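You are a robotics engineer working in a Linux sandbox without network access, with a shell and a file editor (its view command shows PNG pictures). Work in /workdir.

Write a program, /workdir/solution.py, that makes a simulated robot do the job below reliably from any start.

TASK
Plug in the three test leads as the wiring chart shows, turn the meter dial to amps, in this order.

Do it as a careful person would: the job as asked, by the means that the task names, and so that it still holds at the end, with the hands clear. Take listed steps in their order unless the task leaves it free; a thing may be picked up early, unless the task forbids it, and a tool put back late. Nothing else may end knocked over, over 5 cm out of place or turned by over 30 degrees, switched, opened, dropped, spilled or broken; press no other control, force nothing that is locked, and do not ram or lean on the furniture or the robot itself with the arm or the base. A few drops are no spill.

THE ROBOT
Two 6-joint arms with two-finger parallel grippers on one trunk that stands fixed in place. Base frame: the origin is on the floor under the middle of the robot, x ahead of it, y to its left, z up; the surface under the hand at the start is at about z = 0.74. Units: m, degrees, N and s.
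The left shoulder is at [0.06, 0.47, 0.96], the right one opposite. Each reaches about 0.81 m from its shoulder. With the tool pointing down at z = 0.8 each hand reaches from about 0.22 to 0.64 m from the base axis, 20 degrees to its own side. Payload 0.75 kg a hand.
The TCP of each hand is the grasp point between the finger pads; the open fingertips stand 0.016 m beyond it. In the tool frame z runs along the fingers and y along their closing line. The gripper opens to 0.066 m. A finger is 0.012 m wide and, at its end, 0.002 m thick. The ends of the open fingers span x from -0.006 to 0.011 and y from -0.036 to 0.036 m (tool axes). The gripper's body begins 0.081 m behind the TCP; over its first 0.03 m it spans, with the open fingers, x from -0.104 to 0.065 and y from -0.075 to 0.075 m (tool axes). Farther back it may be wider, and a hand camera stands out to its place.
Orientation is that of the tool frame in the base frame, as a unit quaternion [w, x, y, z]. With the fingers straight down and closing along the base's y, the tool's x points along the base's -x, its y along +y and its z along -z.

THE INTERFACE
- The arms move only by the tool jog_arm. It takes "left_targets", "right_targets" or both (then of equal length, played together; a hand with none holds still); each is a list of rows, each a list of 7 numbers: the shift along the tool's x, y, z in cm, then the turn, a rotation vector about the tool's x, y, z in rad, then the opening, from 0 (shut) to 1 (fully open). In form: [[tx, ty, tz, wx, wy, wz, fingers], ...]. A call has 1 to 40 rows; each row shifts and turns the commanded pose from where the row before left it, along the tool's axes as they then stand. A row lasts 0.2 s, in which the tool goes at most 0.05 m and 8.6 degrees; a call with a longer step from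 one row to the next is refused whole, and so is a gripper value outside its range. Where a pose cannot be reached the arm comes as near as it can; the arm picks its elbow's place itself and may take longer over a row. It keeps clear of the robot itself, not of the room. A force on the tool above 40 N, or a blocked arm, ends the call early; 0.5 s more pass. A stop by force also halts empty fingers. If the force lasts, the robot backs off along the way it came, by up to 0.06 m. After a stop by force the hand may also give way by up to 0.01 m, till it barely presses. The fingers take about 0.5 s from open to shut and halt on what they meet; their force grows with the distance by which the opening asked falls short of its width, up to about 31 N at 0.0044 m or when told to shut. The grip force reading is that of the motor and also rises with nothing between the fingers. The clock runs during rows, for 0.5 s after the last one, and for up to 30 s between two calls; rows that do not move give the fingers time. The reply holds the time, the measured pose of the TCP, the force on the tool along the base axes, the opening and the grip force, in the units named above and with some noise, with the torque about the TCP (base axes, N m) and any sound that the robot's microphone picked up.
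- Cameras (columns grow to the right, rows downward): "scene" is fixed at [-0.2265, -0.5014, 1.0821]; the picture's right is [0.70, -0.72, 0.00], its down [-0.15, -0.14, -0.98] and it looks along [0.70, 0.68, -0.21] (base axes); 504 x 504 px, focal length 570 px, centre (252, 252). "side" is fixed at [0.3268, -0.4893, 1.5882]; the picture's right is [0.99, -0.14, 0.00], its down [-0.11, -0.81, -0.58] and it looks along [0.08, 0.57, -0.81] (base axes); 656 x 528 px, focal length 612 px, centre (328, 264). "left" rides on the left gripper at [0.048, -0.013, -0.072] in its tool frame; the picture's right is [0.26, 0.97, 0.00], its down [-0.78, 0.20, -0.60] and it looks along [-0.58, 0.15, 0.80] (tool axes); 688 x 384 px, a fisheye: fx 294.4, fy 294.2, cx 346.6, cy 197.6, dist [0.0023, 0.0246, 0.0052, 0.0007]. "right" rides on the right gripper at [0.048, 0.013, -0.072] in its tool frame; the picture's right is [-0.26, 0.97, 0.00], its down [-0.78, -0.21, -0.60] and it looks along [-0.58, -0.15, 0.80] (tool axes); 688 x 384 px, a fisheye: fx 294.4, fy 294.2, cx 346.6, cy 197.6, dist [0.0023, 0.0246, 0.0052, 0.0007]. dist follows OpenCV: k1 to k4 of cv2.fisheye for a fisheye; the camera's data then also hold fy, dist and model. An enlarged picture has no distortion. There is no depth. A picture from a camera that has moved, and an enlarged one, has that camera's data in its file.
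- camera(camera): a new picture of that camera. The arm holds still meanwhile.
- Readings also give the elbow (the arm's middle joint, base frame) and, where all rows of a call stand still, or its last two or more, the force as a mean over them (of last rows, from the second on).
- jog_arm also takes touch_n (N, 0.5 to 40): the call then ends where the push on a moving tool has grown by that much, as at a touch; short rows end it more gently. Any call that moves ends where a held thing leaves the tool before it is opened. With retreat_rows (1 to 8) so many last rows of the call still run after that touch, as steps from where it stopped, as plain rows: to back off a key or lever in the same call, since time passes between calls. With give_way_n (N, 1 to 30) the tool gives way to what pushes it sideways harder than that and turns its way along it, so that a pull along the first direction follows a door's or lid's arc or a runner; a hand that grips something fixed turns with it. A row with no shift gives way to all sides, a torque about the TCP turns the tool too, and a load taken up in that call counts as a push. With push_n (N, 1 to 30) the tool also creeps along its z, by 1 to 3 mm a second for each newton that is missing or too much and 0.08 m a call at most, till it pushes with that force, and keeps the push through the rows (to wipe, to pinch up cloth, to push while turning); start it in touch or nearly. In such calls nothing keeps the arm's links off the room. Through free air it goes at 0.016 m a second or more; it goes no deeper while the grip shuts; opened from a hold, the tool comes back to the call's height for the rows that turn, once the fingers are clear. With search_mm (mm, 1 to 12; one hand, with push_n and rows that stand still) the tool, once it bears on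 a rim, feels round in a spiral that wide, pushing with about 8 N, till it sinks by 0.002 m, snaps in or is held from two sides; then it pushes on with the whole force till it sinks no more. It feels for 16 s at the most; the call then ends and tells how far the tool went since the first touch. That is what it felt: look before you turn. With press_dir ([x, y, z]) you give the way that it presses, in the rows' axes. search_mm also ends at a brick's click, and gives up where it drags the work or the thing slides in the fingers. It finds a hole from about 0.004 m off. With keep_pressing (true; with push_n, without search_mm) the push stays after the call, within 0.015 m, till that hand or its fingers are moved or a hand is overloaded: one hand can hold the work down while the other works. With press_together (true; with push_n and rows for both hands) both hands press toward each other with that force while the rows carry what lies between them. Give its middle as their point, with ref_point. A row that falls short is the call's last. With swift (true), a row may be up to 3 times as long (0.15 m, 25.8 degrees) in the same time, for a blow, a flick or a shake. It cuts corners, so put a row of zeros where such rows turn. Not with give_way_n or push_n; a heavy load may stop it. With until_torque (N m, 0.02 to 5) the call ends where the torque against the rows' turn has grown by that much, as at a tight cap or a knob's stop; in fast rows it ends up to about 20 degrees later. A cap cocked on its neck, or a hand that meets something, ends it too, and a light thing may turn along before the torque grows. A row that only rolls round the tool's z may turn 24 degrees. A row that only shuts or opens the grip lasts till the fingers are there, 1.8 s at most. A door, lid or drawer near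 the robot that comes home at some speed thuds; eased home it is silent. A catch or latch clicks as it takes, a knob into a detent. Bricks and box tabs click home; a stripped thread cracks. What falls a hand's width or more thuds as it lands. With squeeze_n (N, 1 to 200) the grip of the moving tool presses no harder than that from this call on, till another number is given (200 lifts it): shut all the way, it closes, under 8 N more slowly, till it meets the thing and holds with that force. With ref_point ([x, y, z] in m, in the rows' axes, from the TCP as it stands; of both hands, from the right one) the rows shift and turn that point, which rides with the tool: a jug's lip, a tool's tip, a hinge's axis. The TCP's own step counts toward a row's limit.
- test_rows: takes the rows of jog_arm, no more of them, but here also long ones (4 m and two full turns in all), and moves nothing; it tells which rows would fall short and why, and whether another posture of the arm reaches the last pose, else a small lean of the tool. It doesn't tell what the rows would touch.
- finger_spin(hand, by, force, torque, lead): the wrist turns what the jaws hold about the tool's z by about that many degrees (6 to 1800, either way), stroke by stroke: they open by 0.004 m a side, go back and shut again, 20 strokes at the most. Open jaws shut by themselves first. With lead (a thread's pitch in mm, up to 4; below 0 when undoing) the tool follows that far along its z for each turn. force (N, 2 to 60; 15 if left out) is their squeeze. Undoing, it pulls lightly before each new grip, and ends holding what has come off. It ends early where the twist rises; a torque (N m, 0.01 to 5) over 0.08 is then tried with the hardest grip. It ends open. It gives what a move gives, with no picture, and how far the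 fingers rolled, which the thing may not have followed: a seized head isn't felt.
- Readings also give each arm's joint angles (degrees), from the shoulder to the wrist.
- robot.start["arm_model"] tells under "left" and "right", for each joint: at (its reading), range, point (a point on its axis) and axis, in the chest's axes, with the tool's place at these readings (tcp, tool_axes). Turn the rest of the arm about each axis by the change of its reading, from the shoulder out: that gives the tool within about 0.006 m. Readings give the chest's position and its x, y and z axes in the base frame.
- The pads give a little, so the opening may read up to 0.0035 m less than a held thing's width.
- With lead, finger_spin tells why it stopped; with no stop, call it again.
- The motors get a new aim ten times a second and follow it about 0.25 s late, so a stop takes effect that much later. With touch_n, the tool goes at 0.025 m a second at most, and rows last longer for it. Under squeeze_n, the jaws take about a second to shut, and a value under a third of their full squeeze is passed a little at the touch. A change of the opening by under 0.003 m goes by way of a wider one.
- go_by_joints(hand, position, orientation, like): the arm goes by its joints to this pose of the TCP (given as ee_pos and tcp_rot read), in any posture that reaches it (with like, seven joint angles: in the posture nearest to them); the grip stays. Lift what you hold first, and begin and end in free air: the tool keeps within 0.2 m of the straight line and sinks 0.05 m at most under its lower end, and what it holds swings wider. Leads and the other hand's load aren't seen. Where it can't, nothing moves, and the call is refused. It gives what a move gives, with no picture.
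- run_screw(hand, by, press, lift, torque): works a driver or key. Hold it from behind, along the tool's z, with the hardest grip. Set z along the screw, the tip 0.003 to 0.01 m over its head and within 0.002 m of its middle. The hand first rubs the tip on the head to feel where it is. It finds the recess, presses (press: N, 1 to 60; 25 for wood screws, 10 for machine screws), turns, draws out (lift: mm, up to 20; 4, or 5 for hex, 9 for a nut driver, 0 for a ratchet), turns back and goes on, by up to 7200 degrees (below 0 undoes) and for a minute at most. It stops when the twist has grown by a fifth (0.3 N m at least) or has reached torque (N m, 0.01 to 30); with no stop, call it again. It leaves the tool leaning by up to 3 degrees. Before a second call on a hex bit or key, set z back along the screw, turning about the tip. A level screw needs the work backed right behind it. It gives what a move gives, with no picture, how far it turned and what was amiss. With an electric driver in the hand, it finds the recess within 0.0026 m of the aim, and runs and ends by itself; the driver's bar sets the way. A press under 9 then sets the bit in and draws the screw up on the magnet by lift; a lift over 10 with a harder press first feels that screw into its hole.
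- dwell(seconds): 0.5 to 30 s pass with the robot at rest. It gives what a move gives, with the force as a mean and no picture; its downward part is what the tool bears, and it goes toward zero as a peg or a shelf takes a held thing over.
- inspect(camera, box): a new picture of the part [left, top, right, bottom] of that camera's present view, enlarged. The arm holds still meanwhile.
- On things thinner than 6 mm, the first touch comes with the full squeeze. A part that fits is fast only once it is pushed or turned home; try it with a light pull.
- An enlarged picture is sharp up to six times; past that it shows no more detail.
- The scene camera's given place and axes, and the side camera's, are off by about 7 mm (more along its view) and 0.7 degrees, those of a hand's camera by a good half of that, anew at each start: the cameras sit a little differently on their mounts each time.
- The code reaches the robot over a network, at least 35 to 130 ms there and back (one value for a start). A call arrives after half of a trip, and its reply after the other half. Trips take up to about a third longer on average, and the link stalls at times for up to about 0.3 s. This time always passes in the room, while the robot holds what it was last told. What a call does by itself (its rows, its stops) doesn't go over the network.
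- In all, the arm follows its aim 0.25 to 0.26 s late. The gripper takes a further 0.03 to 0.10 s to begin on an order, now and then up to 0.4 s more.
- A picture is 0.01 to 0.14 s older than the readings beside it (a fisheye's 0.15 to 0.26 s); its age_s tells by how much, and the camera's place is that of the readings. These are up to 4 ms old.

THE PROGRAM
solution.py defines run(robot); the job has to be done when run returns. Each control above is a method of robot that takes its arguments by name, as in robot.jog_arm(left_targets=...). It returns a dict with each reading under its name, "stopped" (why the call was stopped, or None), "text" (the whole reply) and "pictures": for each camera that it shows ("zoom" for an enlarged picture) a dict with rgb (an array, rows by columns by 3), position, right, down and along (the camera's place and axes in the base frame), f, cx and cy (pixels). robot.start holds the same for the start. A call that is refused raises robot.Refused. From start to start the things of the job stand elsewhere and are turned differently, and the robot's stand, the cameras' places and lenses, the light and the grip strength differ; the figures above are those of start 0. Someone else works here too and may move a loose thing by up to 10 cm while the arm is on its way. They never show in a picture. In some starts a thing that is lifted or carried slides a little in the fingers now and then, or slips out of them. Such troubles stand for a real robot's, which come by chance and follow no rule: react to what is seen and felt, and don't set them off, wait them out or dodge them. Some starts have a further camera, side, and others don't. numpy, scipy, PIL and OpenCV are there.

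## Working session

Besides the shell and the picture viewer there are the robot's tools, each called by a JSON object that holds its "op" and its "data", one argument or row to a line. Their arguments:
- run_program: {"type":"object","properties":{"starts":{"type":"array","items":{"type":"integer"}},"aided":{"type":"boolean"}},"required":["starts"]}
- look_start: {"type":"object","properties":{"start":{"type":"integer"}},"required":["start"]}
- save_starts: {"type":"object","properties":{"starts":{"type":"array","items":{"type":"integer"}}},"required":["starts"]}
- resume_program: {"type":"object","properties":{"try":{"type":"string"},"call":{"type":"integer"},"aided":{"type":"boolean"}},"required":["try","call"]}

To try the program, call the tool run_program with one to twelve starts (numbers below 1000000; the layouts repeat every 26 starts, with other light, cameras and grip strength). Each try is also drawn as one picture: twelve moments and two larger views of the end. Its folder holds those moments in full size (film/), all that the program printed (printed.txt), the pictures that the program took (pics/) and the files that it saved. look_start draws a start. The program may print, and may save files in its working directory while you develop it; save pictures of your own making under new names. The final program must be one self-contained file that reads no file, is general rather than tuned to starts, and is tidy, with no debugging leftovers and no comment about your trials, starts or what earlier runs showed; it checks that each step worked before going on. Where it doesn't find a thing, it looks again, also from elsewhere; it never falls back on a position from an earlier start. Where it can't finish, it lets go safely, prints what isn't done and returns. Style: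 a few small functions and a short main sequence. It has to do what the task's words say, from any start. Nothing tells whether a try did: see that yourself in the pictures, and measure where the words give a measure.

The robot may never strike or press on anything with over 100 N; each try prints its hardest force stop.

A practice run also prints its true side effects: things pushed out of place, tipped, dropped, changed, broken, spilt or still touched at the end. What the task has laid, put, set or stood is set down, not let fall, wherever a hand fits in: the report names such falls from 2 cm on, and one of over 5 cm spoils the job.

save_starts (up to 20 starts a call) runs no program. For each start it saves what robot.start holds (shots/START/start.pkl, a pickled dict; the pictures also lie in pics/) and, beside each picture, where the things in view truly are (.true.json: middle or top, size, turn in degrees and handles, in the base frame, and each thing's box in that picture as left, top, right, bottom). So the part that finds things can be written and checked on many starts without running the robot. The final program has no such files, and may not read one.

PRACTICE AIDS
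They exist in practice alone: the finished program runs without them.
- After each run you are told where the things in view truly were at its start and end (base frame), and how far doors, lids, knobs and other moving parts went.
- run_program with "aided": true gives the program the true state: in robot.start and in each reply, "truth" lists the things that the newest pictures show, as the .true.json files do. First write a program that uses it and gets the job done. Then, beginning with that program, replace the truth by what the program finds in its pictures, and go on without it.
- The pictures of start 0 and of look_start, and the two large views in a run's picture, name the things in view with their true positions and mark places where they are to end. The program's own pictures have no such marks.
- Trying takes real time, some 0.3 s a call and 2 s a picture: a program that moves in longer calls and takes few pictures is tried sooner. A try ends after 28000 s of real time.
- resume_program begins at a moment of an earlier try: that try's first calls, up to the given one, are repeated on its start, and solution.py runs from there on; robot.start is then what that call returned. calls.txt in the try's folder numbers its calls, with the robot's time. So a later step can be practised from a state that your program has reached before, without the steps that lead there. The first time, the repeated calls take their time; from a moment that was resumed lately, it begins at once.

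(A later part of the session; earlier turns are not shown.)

View /workdir/v/o.png

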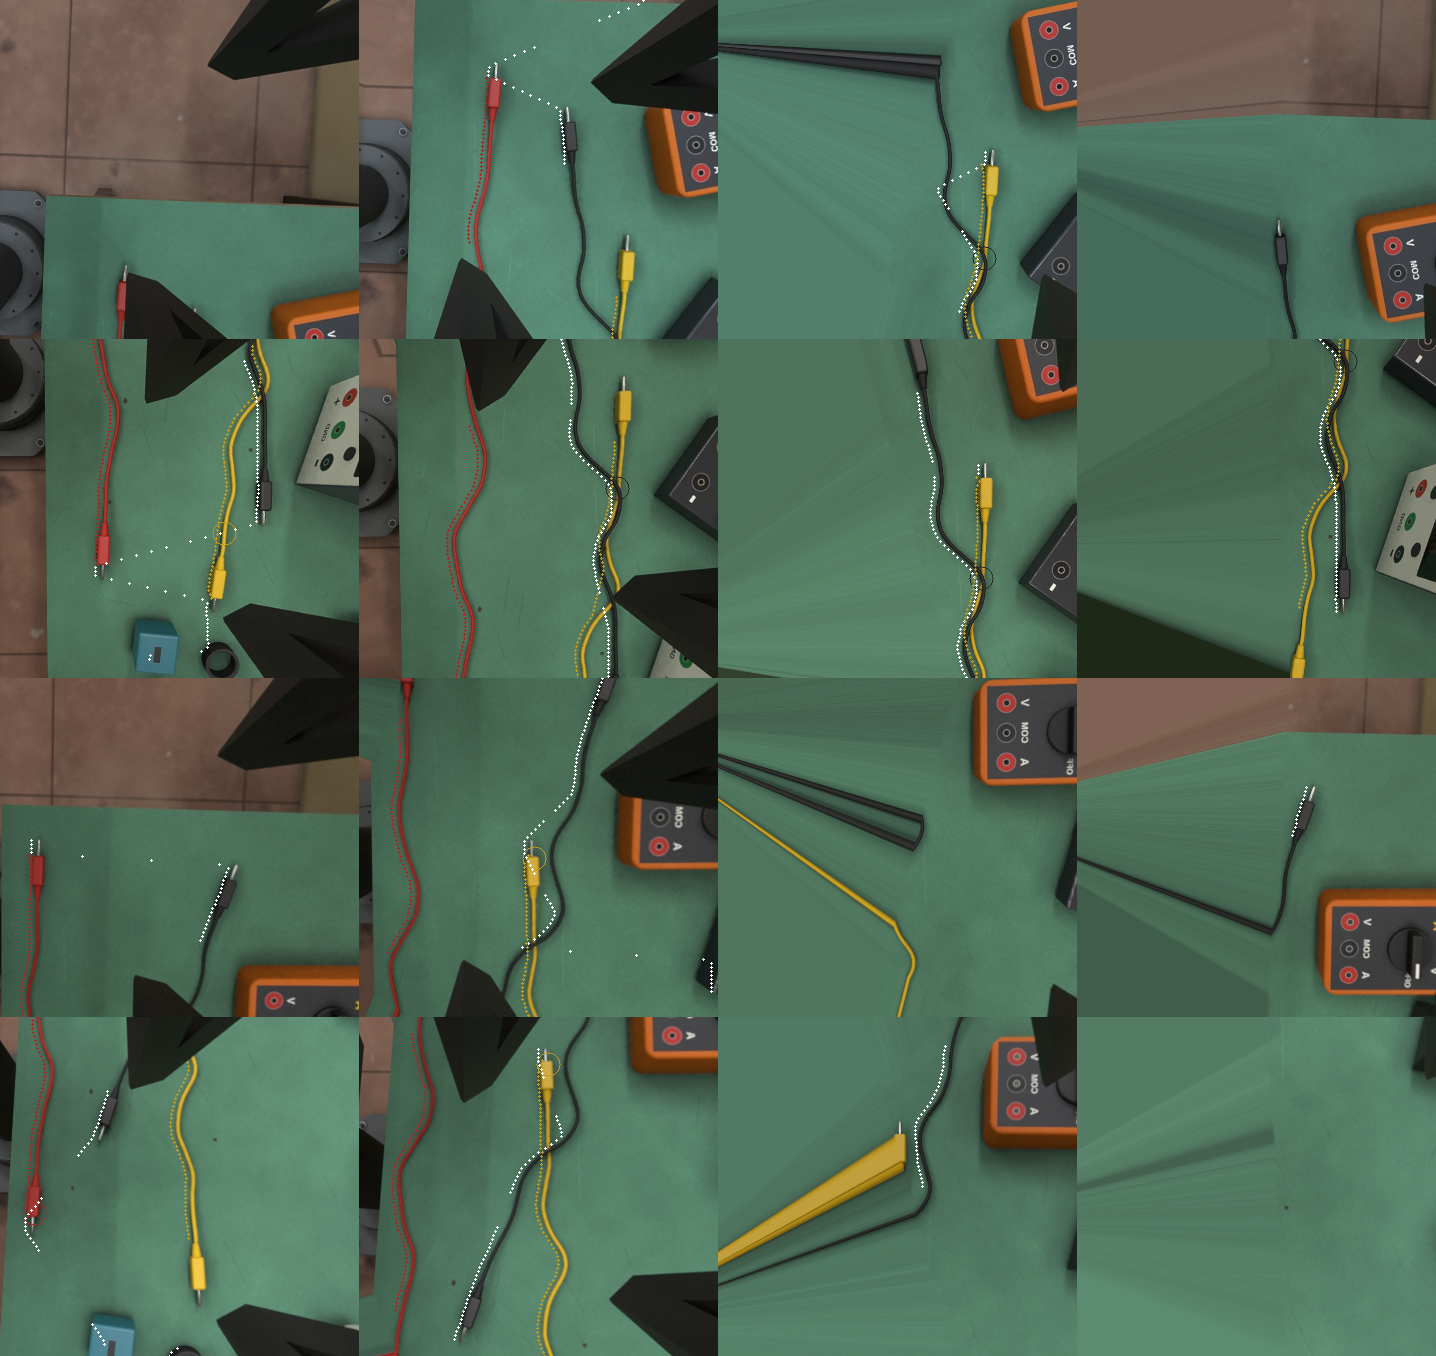

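```bash
cd /workdir && wc -l src/*.py && cat src/p1_geom.py src/p2_arm.py
```

```text
   46 src/dbg.py
   79 src/p1_geom.py
  187 src/p2_arm.py
  242 src/p3_vision.py
  156 src/p4_bench.py
  601 src/p5_job.py
   29 src/x1.py
   13 src/x2.py
   70 src/x3.py
   25 src/x4.py
   15 src/x5.py
    6 src/x6.py
 1469 total
"""Plug in the three test leads as the wiring chart shows, then turn the meter's dial to amps.

Lengths are in mm and angles in degrees. A pose is a 4 x 4 matrix in the base frame.
"""
import collections
import contextlib
import itertools

import cv2
import numpy as np
from numpy.linalg import inv, norm
from scipy.spatial.transform import Rotation

# The wiring chart: each lead's sockets, the left one first.
WIRING = {"black": (("supply", "-"), ("jig", "-")),
          "yellow": (("jig", "+"), ("meter", "COM")),
          "red": (("supply", "+"), ("meter", "A"))}
AMPS = 135  # the dial's last mark, clockwise from OFF

# ---------------------------------------------------------------- geometry


def shift(x=0.0, y=0.0, z=0.0):
    pose = np.eye(4)
    pose[:3, 3] = x, y, z
    return pose


def turn(x=0.0, y=0.0, z=0.0):
    """The pose that turns by this rotation vector."""
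    pose = np.eye(4)
    pose[:3, :3] = cv2.Rodrigues(np.radians([x, y, z]))[0]
    return pose


def place(pose):
    return pose[:3, 3]


def tilted(pose, rotation):
    """The pose turned on the spot."""
    pose = pose.copy()
    pose[:3, :3] = rotation @ pose[:3, :3]
    return pose


def raised(pose, height):
    return shift(z=max(0, height - pose[2, 3])) @ pose


def distance(first, second):
    return norm(place(first) - place(second))


def carry(pose, points):
    return np.asarray(points, float) @ pose[:3, :3].T + pose[:3, 3]


def rotation_vector(pose):
    return Rotation.from_matrix(pose[:3, :3]).as_rotvec(degrees=True)


def heading(vector):
    return np.degrees(np.arctan2(vector[1], vector[0]))


def grid(*ranges):
    return np.array(list(itertools.product(*ranges)), float)


def discounted(value, noise):
    """A measured value, drawn towards zero where it is no greater than the noise."""
    return value ** 3 / (value ** 2 + noise ** 2)


class Trouble(Exception):
    """A step didn't work."""


# ---------------------------------------------------------------- the arms

UPPER_ARM, FOREARM, HAND, ELBOW_BEND = 305.8, 300.0, 199.8, 11.23
LONGEST_SPAN = 590.0  # from shoulder to wrist; a straighter arm takes its own friction for a load
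JOINT_RANGE = np.array([[-60, -100, 20, -173, 6, -173], [120, 68.5, 175, 173, 124, 173]])
JOINT_RESERVE = np.array([5, 5, 20, 14, 10, 14])
FRICTION_LAG = np.array([[-0.15, -1.5, -0.4, -0.3, -0.3, -0.3], [0.15, 0.7, 0.4, 0.3, 0.3, 0.3]])
LAG_SPREAD = np.array([0.5, 1.4, 0.8, 0.15, 0.25, 0.15])
REVERSAL_DOUBT = np.array([0.06, 0.44, 0.16, 0.3, 0.15, 0.2])
SOFTNESS = np.array([0.33, 0.22, 0.2, 0.35, 0.35, 0.35])  # degrees that a joint yields for each N m
FULL_OPENING = 66.0


class Arm:
    """One arm, commanded joint by joint so that each joint's friction can be allowed for."""

    def __init__(self, robot, side):
        self.robot, self.side = robot, side
        self.sign = 1 if side == "right" else -1
        self.shoulder = np.array([60.0, -470.0 * self.sign, 960.0])
        self.lag = FRICTION_LAG.copy()  # command minus joint, while it moves backwards and forwards
        self.way = np.zeros(6)  # the way in which each joint moved last
        self.sag = np.zeros(6)  # any further lag that the joints show in free air
        self.tilt = np.eye(3)  # the hand's true attitude against its reading
        self.adrift = False  # whether the arm's aim may differ from the command kept here
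        self.snapped = False  # whether a plug was heard to snap home
        self.read(robot.start)
        self.command, self.opening = self.joints, self.width

    def forward(self, joints, as_read=False):
        waist, shoulder, elbow, twist, pitch, roll = joints
        pose = (shift(*self.shoulder) @ turn(z=self.sign * waist) @ turn(y=shoulder + ELBOW_BEND)
                @ shift(z=UPPER_ARM) @ turn(y=elbow - ELBOW_BEND - 90) @ shift(x=FOREARM)
                @ turn(x=self.sign * twist) @ turn(y=pitch + 90) @ turn(z=self.sign * roll) @ shift(z=HAND))
        return pose if as_read else tilted(pose, self.tilt)

    def inverse(self, pose, longest=UPPER_ARM + FOREARM - 0.01):
        pose = tilted(pose, self.tilt.T)
        wrist = place(pose) - HAND * pose[:3, 2] - self.shoulder
        span = np.clip(norm(wrist), 50, longest)
        rise = np.degrees(np.arcsin(wrist[2] / norm(wrist)))
        upper, fore = (np.degrees(np.arccos((a * a + span * span - b * b) / (2 * a * span)))
                       for a, b in ((UPPER_ARM, FOREARM), (FOREARM, UPPER_ARM)))
        shoulder = 90 - rise - upper - ELBOW_BEND
        hand = turn(y=rise - fore) @ turn(z=-heading(wrist)) @ pose
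        return np.array([self.sign * heading(wrist), shoulder, fore - rise + 90 - shoulder,
                         self.sign * heading([-hand[2, 2], hand[1, 2]]),
                         np.degrees(np.arccos(np.clip(hand[0, 2], -1, 1))),
                         self.sign * heading([-hand[0, 0], hand[0, 1]])])

    def jacobian(self, joints, held=np.eye(4)):
        """Shift and turn of a held frame for one degree of each joint."""
        pose = self.forward(joints) @ held
        moved = [self.forward(joints + change) @ held for change in np.eye(6) * 0.01]
        spins = [(other[:3, :3] @ pose[:3, :3].T)[[2, 0, 1], [1, 2, 0]] for other in moved]
        return np.c_[[place(other) - place(pose) for other in moved], np.degrees(spins)].T / 0.01

    def slack(self, pose):
        """How far the joints stay from their limits at this pose; below zero if it is out of easy reach."""
        joints = self.inverse(pose)
        return (np.minimum(joints - JOINT_RANGE[0], JOINT_RANGE[1] - joints) - JOINT_RESERVE).min()

    def turns_short_way(self, start, goal):
        halfway = self.forward((self.inverse(start) + self.inverse(goal)) / 2)
        return halfway[:, 1] @ (start + goal)[:, 1] > 0

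    def level(self, seen, true):
        """Learn the hand's tilt from a known direction; returns the correction for what was seen."""
        fix = turn(*np.degrees(np.cross(seen, true) / norm(seen) / norm(true)))
        fix = shift(*place(self.pose)) @ fix @ shift(*-place(self.pose))
        self.tilt, self.pose = fix[:3, :3] @ self.tilt, fix @ self.pose
        return fix

    def forget_tilt(self):
        self.tilt, self.pose = np.eye(3), tilted(self.pose, self.tilt.T)

    def read(self, reply):
        attitude = Rotation.from_quat(np.roll(reply[self.side + "_tcp_rot"], -1)).as_matrix()
        self.pose = tilted(shift(*np.multiply(reply[self.side + "_ee_pos"], 1000)), self.tilt @ attitude)
        self.joints = self.inverse(self.pose)
        self.force = np.array(reply[self.side + "_wrist_force"])
        self.width = reply[self.side + "_width"] * 1000
        self.snapped |= "snap" in reply["text"]

    def play(self, commands, rest=1):
        """Send joint commands as rows, with some rows of rest after them."""
        path = [self.command]
        for command in commands:
            jump = inv(self.forward(path[-1])) @ self.forward(command)
            count = int(max(norm(place(jump)) / 42, norm(rotation_vector(jump)) / 7.5, norm(command - path[-1]) / 15)) + 1
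            path += list(np.linspace(path[-1], command, count + 1)[1:])
        path = path[1:] + path[-1:] * rest
        while path:
            poses = [self.forward(joints, as_read=True) for joints in [self.command] + path[:40]]
            rows = [[*place(step) / 10, *np.radians(rotation_vector(step)), min(self.opening / FULL_OPENING, 1)]
                    for step in inv(poses[:-1]) @ poses[1:]]
            reply = self.robot.jog_arm(**{self.side + "_targets": np.array(rows).tolist()})
            self.read(reply)
            self.command, done = path[len(rows) - 1], len(rows)
            CALLS.append((SPY[0].n, self.side, self.command.copy(), self.joints, self.way, self.force, reply[self.side + "_wrist_torque"]))  #D
            if self.opening > 0 and "left the tool" in (reply["stopped"] or ""):  # Open fingers merely brushed something.
                self.command, done = self.joints, np.argmin(norm(path[:40] - self.joints, axis=1))
            elif reply["stopped"] or "out of reach" in reply["text"]:
                self.command, self.way = self.joints, np.zeros(6)
                self.adrift |= not reply["stopped"]
                raise Trouble(f"the {self.side} arm stopped early")
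            path = path[done:]

    def rebase(self):
        """Give the arm its present pose as an absolute aim, since rows only ever add to the last aim."""
        self.relax()
        pose = self.forward(self.joints, as_read=True)
        with contextlib.suppress(self.robot.Refused):
            reply = self.robot.go_by_joints(hand=self.side, position=(place(pose) / 1000).tolist(),
                                            orientation=np.roll(Rotation.from_matrix(pose[:3, :3]).as_quat(), 1).tolist())
            self.command, self.adrift = self.joints, False
            self.read(reply)

    def grip(self, opening):
        self.opening = opening
        self.play([])

    def relax(self):
        """Stop pressing on whatever the hand touches."""
        self.way = np.zeros(6)
        self.play([self.joints + self.lag.mean(0)], rest=0)

    def lead(self):
        """By how much the commands must lead the joints to keep them moving their present way."""
        return np.where(self.way == 0, self.lag.mean(0), np.where(self.way < 0, *self.lag))

    def line(self, start, goal, step=30):
        """Joints along a straight path of the fingers, while the wrist's joints turn evenly."""
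        first, last = (np.clip(self.inverse(pose, LONGEST_SPAN), *JOINT_RANGE) for pose in (start, goal))
        start, goal = place(self.forward(first)), place(self.forward(last))
        count = int(max(norm(goal - start) / step, norm(last - first) / 7)) + 2
        path = np.linspace(first, last, count)[1:]
        for joints, point in zip(path, np.linspace(start, goal, count)[1:]):
            slope = self.jacobian(joints)[:3, :3]
            for _ in range(6):
                change = 0.6 * np.linalg.solve(slope.T @ slope + 0.3 * np.eye(3), slope.T @ (point - place(self.forward(joints))))
                if joints[2] + change[2] > min(first[2], last[2], 45) - 2:
                    joints[:3] += change
        return path

    def move(self, *goals, step=30):
        """Go through these poses in straight lines, in free air."""
        commands, before = [], self.joints
        for start, goal in zip([self.pose, *goals], goals):
            for joints in self.line(start, goal, step):
                self.way = np.where(abs(joints - before) > 0.1, np.sign(joints - before), self.way)
                commands.append(joints + self.lead())
                before = joints
        self.play(commands)
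        lag = np.clip(self.command - self.joints, FRICTION_LAG - LAG_SPREAD, FRICTION_LAG + LAG_SPREAD)
        self.lag = np.where([self.way < 0, self.way > 0], lag, self.lag)
        self.tare()
        say("   lag", (self.command - self.joints).round(2).tolist(), "way", self.way.astype(int).tolist(), "miss", place(self.pose) - place(goals[-1]))  #D

    def nudge(self, held, goal, axis):
        """Bring a held frame close to the goal, most of all across the axis, reversing few joints."""
        pose = self.pose @ held
        weight = np.eye(6) * 0.5
        weight[:3, :3] = 2 * np.eye(3) - 1.3 * np.outer(axis, axis)
        miss = weight @ np.r_[place(goal) - place(pose), rotation_vector(goal @ inv(pose))]
        slope = weight @ self.jacobian(self.joints, held)
        doubt = (REVERSAL_DOUBT * norm(slope, axis=0)) ** 2
        choices = [np.linalg.solve(part.T @ part + 0.15 * np.eye(6), part.T @ miss)
                   for part in slope * grid(*[(0, 1)] * 6)[:, None]]
        change = min(choices, key=lambda c: norm(slope @ c - miss) ** 2 + doubt @ (c * self.way < 0))
        turning = (change != 0) & (np.sign(change) != self.way)
        lead = self.lead()
        self.way = np.where(turning, np.sign(change), self.way)
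        self.play([self.command + self.lead() - lead + change], rest=0)

    def tare(self):
        self.sag = self.command - self.lead() - self.joints

    def strain(self, held):
        """How far the commanded place of a held frame lies beyond where it has got to."""
        return place(self.forward(self.command - self.lead() - self.sag) @ held) - place(self.pose @ held)

    def press(self, held, goal, force):
        """Keep a held frame at the goal, bearing with this force along its x axis."""
        torques = np.degrees(self.jacobian(self.joints, held)[:3].T @ goal[:3, 0]) * force / 1000
        self.play([self.inverse(goal @ inv(held)) + self.lead() + self.sag + SOFTNESS * torques], rest=0)
```

```bash
cd /workdir && cat src/p3_vision.py
```

```text
# ---------------------------------------------------------------- what the things look like

GREEN, ORANGE, BRASS, WHITE = (75, 130, 100), (190, 90, 25), (170, 135, 60), (205, 200, 190)
GREY, LIGHT, DARK, BLUE = (62, 62, 64), (140, 145, 130), (35, 34, 32), (75, 90, 105)
COLOURS = {"black": (40, 40, 40), "yellow": (190, 155, 30), "red": (165, 40, 38)}
SOCKETS = {"supply": {"-": (-30, 38), "GND": (0, 38), "+": (30, 38)},
           "jig": {"-": (-20, -42), "+": (20, -42)},
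           "meter": {"A": (-26, -68), "COM": (0, -68), "V": (26, -68)}}
CIRCLE = np.array([turn(z=angle)[:3, 0] for angle in range(0, 360, 10)])
BALL = np.vstack([carry(turn(x=angle), CIRCLE[::3]) for angle in range(0, 180, 30)])


def tones(rgb):
    """Brightness and two hues, on a scale on which shadows and colour casts are mere offsets."""
    return cv2.transform(np.log(np.float32(rgb) + 6), np.float32([[0.17, 0.17, 0.17], [1, -1, 0], [0, 0.6, -0.6]]))


def muted(rgb):
    """Tones in which a red lead doesn't outshine what lies beside it."""
    return np.minimum(tones(rgb), np.float32([np.inf, 0.2, np.inf]))


def hues(rgb):
    """Colour without brightness, in which a shiny thing shows only by its outline."""
    return cv2.transform(np.float32(rgb), np.float32([[0, 0, 0], [1, -1, 0], [0, 0.5, -0.5]]) / 150)


def whiteness(rgb):
    """Brightness in which the coloured leads are dark."""
    return tones(np.repeat(np.min(rgb, axis=2, keepdims=True), 3, axis=2))


def colour_masks(rgb):
    _, redness, yellowness = cv2.split(tones(rgb))
    return {"black": (abs(redness) < 0.18) & (yellowness < 0.15), "yellow": (abs(redness - 0.15) < 0.25) & (yellowness > 0.22),
            "red": (redness > 0.35) & (yellowness < 0.22)}


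def patch(colour, left, right, bottom, top, heights=(0,)):
    return [(colour, grid((left, right), (bottom, top), heights))]


def disc(colour, x, y, radius, z=0):
    return [(colour, CIRCLE * radius + (x, y, z))]


def cross(colour, x, y):
    return patch(colour, x - 3.8, x + 3.8, y - 0.8, y + 0.8) + patch(colour, x - 0.8, x + 0.8, y - 3.8, y + 3.8)


def sockets(device, colours, line):
    return [part for centre, colour in zip(SOCKETS[device].values(), colours)
            for paint, radius in ((line, 8.55), (colour, 8.15), (line, 3.25), (DARK, 2.7))
            for part in disc(paint, *centre, radius)]


def cone(*rings):
    return np.vstack([carry(shift(x) @ turn(y=90), CIRCLE * radius) for x, radius in rings])


def rounded(corners, radius):
    return (corners[:, None] + BALL * radius).reshape(-1, 3)


# A look is the colour behind a thing, the part of its x-y plane that is compared, its convex parts, and in what palette.
Look = collections.namedtuple("Look", "ground window parts palette", defaults=[tones])
FACES = {
    "supply": Look(GREEN, (-54, 54, 0, 138),
                   patch(LIGHT, -50.5, 50.5, 2, 135) + patch(DARK, -43.7, 43.7, 76, 117)
                   + patch(BLUE, -42.5, 42.5, 123.5, 129.5) + disc(DARK, -24, 63.7, 6.2) + disc(DARK, 24, 63.7, 6.2)
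                   + patch(DARK, -33.5, -26.6, 22.5, 25.7) + cross(DARK, 30, 21.8)
                   + sockets("supply", (DARK, (35, 110, 50), COLOURS["red"]), (100, 105, 100))),
    "jig": Look(GREEN, (-52, 52, -58, 62),
                patch(GREY, -47.5, 47.5, -59, 59, (0, -30)) + patch((20, 80, 30), -31, 31, -8, 37, (2,))
                + patch(LIGHT, -28, -1, 10, 33, (4,)) + patch(BRASS, -42, 42, -5, 3, (4, 8))
                + patch(LIGHT, -37, 37, 49, 55.4) + patch(WHITE, -40.7, -33.8, -40.8, -37.5) + cross(WHITE, 36.9, -41.4)
                + sockets("jig", (DARK, COLOURS["red"]), LIGHT)),
    "meter": Look(GREEN, (-50, 50, -90, 92),
                  patch(ORANGE, -47, 47, -91, 91, (-4, -36)) + patch(GREY, -41, 41, -85, 85)
                  + patch(LIGHT, -32.8, 32.8, 39.1, 71.3) + patch(LIGHT, -32.5, -1, 74.8, 81)
                  + sockets("meter", (COLOURS["red"], DARK, COLOURS["red"]), LIGHT)),
}
PIN = (165, 150, 125), cone((15, 1.9), (28.8, 1.9), (30.6, 1), (31, 0.3))
PLUGS = {name: Look(GREEN, (-37, 38, -13, 13),
                    [PIN, (colour, cone((-45, 1.8), (-27, 1.8))), (colour, cone((-27.3, 2.8), (-15, 4.5))),
                     (colour, rounded(grid((-13, 13), (-4, 4), (-4, 4)), 2))], tones if name == "red" else muted)
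         for name, colour in COLOURS.items()}
LEADS = {name: look._replace(window=(-20, 20, -9, 9), parts=[(COLOURS[name], cone((-30, 1.8), (30, 1.8)))])
         for name, look in PLUGS.items()}
DIAL = Look(DARK, (-19, 19, -12, 12), patch(WHITE, 5, 18, -1.5, 1.5), whiteness)
SOCKET_ROWS = {"supply": (-46, 46, 14, 74), "jig": (-46, 46, -56, -28), "meter": (-46, 46, -89, -56)}


def fingertips(opening):
    """The look of the fingers, from the middle between their ends."""
    half = opening / 2
    finger = np.vstack([grid((-5, 5), (half, half + 1.5), [0]), grid((-15, 15), (half, half + 11.5), [-40])])
    return Look(GREEN, (-20, 12, -half - 14, half + 14), [(DARK, finger), (DARK, finger * (1, -1, 1))])


# ---------------------------------------------------------------- seeing


def blur(image, sigma):
    return cv2.GaussianBlur(image, (0, 0), sigma)


def texture(tone):
    """A picture's edges, all brought to the same contrast."""
    band = blur(tone, 1.0) - blur(tone, 3.5)
    return band / np.sqrt(blur(np.einsum("ijk,ijk->ij", band, band), 5) + 0.03 ** 2)[..., None]


def best_fit(fits):
    return max(fits, key=lambda fit: fit[0])


class View:
    """An enlarged picture, in which things are found by comparing it with drawings of them."""

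    def __init__(self, picture):
        self.rgb = np.ascontiguousarray(picture["rgb"])
        self.pose = shift(*np.multiply(picture["position"], 1000))
        self.pose[:3, :3] = np.transpose([picture[axis] for axis in ("right", "down", "along")])
        self.lens = np.array([[picture["f"], 0, picture["cx"]], [0, picture["f"], picture["cy"]], [0, 0, 1]])
        self.whole = np.ones(self.rgb.shape[:2], np.uint8)
        self.softened = [self.rgb] + [blur(self.rgb, 0.8 * 2 ** level) for level in range(4)]

    def unwarp(self, pose, window, cell):
        """What is seen in a window of the pose's x-y plane, and which cells are in the picture."""
        left, right, bottom, top = window
        seen = inv(self.pose) @ pose
        warp = self.lens @ seen[:3, [0, 1, 3]] @ [[cell, 0, left], [0, cell, bottom], [0, 0, 1]]
        level = int(np.clip(np.log2(cell * self.lens[0, 0] / norm(place(seen))) - 0.3, 0, 4))
        size = int((right - left) / cell), int((top - bottom) / cell)
        flags = cv2.WARP_INVERSE_MAP | cv2.INTER_LINEAR
        image = cv2.warpPerspective(self.softened[level], warp, size, flags=flags, borderMode=cv2.BORDER_REPLICATE)
        inside = cv2.warpPerspective(self.whole, warp, size, flags=flags)
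        return image, cv2.erode(inside, np.ones((5, 5), np.uint8))

    def flatten(self, look, pose, cell):
        image, inside = self.unwarp(pose, look.window, cell)
        return texture(look.palette(image)) * inside[..., None], inside

    def draw(self, look, pose, cell):
        """The texture that flatten would give if the thing stood at this pose."""
        left, right, bottom, top = look.window
        size = int((right - left) / cell), int((top - bottom) / cell)
        eye = place(inv(pose) @ self.pose)
        image = np.full((size[1] * 6, size[0] * 6, 3), look.ground, np.uint8)
        for colour, points in look.parts:
            flat = eye[:2] + (points - eye)[:, :2] * eye[2] / (eye[2] - points[:, 2:])
            corners = ((flat - (left, bottom)) / cell * 6 + 2.5) * 16
            cv2.fillConvexPoly(image, cv2.convexHull(np.int32(corners)), colour, shift=4)
        return texture(look.palette(cv2.resize(image, size, interpolation=cv2.INTER_AREA)))

    def search(self, look, guesses, reach, cell, count=1):
        """The best few places for the thing, with each guess slid about in its own x-y plane."""
        hits, steps = [], int(reach / cell)
        wider = look._replace(window=np.add(look.window, np.array([-1, 1, -1, 1]) * steps * cell))
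        for guess in guesses:
            drawing = self.draw(look, guess, cell)
            match = cv2.matchTemplate(self.flatten(wider, guess, cell)[0], drawing, cv2.TM_CCORR) / norm(drawing) ** 2
            for _ in range(count):
                _, score, _, spot = cv2.minMaxLoc(match)
                hits.append((score, guess @ shift(*(np.array(spot) - steps) * cell)))
                cv2.circle(match, spot, 12, -1, -1)
        best = []
        for score, pose in sorted(hits, key=lambda hit: -hit[0]):
            if len(best) < count and all(distance(pose, other) > 20 for other in best):
                best.append(pose)
        return best

    def align(self, look, guess, cells, doubt=(20, 20, 20, 5, 5, 10)):
        """Refine a pose from coarse cells to fine ones; returns how well it fits (up to 1) and the pose."""
        pose, stiffness = guess, 3 / np.square(doubt)
        for cell in cells:
            for step in range(9):
                if step % 3 == 0:
                    drawing = self.draw(look, pose, cell)
                    energy = np.einsum("ijk,ijk->ij", drawing, drawing)
                    rows, columns = np.nonzero(blur(energy, 1.5) > 0.1)
                    points = np.c_[columns * cell + look.window[0], rows * cell + look.window[2], 0 * rows]
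                    rays = points - place(inv(pose) @ self.pose)
                    along_y, along_x = (slope[rows, columns] / cell for slope in np.gradient(drawing, axis=(0, 1)))
                    along_z = -(along_x * rays[:, :1] + along_y * rays[:, 1:2]) / rays[:, 2:]
                    slides = np.stack([along_x, along_y, along_z], -1)
                    slopes = np.concatenate([slides, np.radians(np.cross(points[:, None], slides))], -1).reshape(-1, 6)
                image, inside = self.flatten(look, pose, cell)
                both, own = (blur(np.einsum("ijk,ijk->ij", image, other), 3) for other in (drawing, image))
                likeness = np.clip(both / np.sqrt((own + 0.05) * (blur(energy, 3) + 0.05)), 0, 1)
                weighted = slopes.T * np.repeat((likeness ** 4 * inside)[rows, columns], 3)
                drift = inv(guess) @ pose
                pull = stiffness * np.r_[place(drift), rotation_vector(drift)]
                change = np.linalg.solve(weighted @ slopes + np.diag(stiffness),
                                         weighted @ (drawing - image)[rows, columns].ravel() - pull)
                pose = pose @ shift(*change[:3]) @ turn(*change[3:])
        return (likeness * energy).sum() / (energy * (0.5 + 0.5 * inside)).sum(), pose

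    def ground(self, height):
        """Where the middle of the picture meets this height."""
        ray = self.pose[:3, :3] @ inv(self.lens) @ [self.rgb.shape[1] / 2, self.rgb.shape[0] / 2, 1]
        return place(self.pose) + ray * (height - self.pose[2, 3]) / ray[2]

    def apart(self, first, second):
        """How far one pose lies beside the line of sight to another."""
        rays = [place(pose) - place(self.pose) for pose in (first, second)]
        return norm(np.cross(*rays)) / norm(rays[1])

    def colour(self, pose):
        """The name of the colour that a plug at this pose has."""
        pixels = carry(inv(self.pose) @ pose, grid(range(-10, 11, 2), (-2, 0, 2), [5])) @ self.lens.T
        columns, rows = np.int32(np.clip(pixels[:, :2] / pixels[:, 2:], 0, np.subtract(self.rgb.shape[1::-1], 1))).T
        masks = colour_masks([self.softened[1][rows, columns]])
        return max(masks, key=lambda name: masks[name].sum())

    def covered(self, pose):
        """The share of a plug's surroundings at this pose in which the green mat doesn't show."""
        image, inside = self.unwarp(pose, (-40, 36, -22, 22), 2)
        return 1 - np.mean((tones(image)[..., 1] < -0.2) * inside)

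    def courses(self, plane, window):
        """For each lead, the x at which it runs over the mat at each y (else NaN), and how clearly it shows there."""
        image, inside = self.unwarp(plane, window, 0.5)
        bulky = blur(np.float32((tones(image)[..., 1] > -0.2) | (inside == 0)), 10) > 0.9
        clear = cv2.distanceTransform(np.uint8(~bulky), cv2.DIST_L2, 5) > 50
        for colour, mask in colour_masks(image).items():
            strength = blur(np.float32(mask & clear), 3)
            rows = np.flatnonzero(strength.max(1) > 0.6)
            if len(rows) > 60:
                course = np.interp(range(len(mask)), rows, strength.argmax(1)[rows] / 2, np.nan, np.nan)
                gaps = np.convolve(strength.max(1) > 0.6, np.ones(81), "same") == 0
                yield colour, np.where(gaps, np.nan, course), strength.max(1)

    def spots(self, colour, plane, reach):
        """The middles of those patches of this colour in a plane that have about the size of a plug."""
        image, inside = self.unwarp(plane, (-reach, reach, -reach, reach), 1)
        thick = cv2.distanceTransform(colour_masks(image)[colour] * inside, cv2.DIST_L2, 5) > 4
        _, _, sizes, middles = cv2.connectedComponentsWithStats(np.uint8(thick))
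        return [plane @ shift(*middle - reach) for size, middle in zip(sizes[:, -1], middles) if 40 < size < 500]
```

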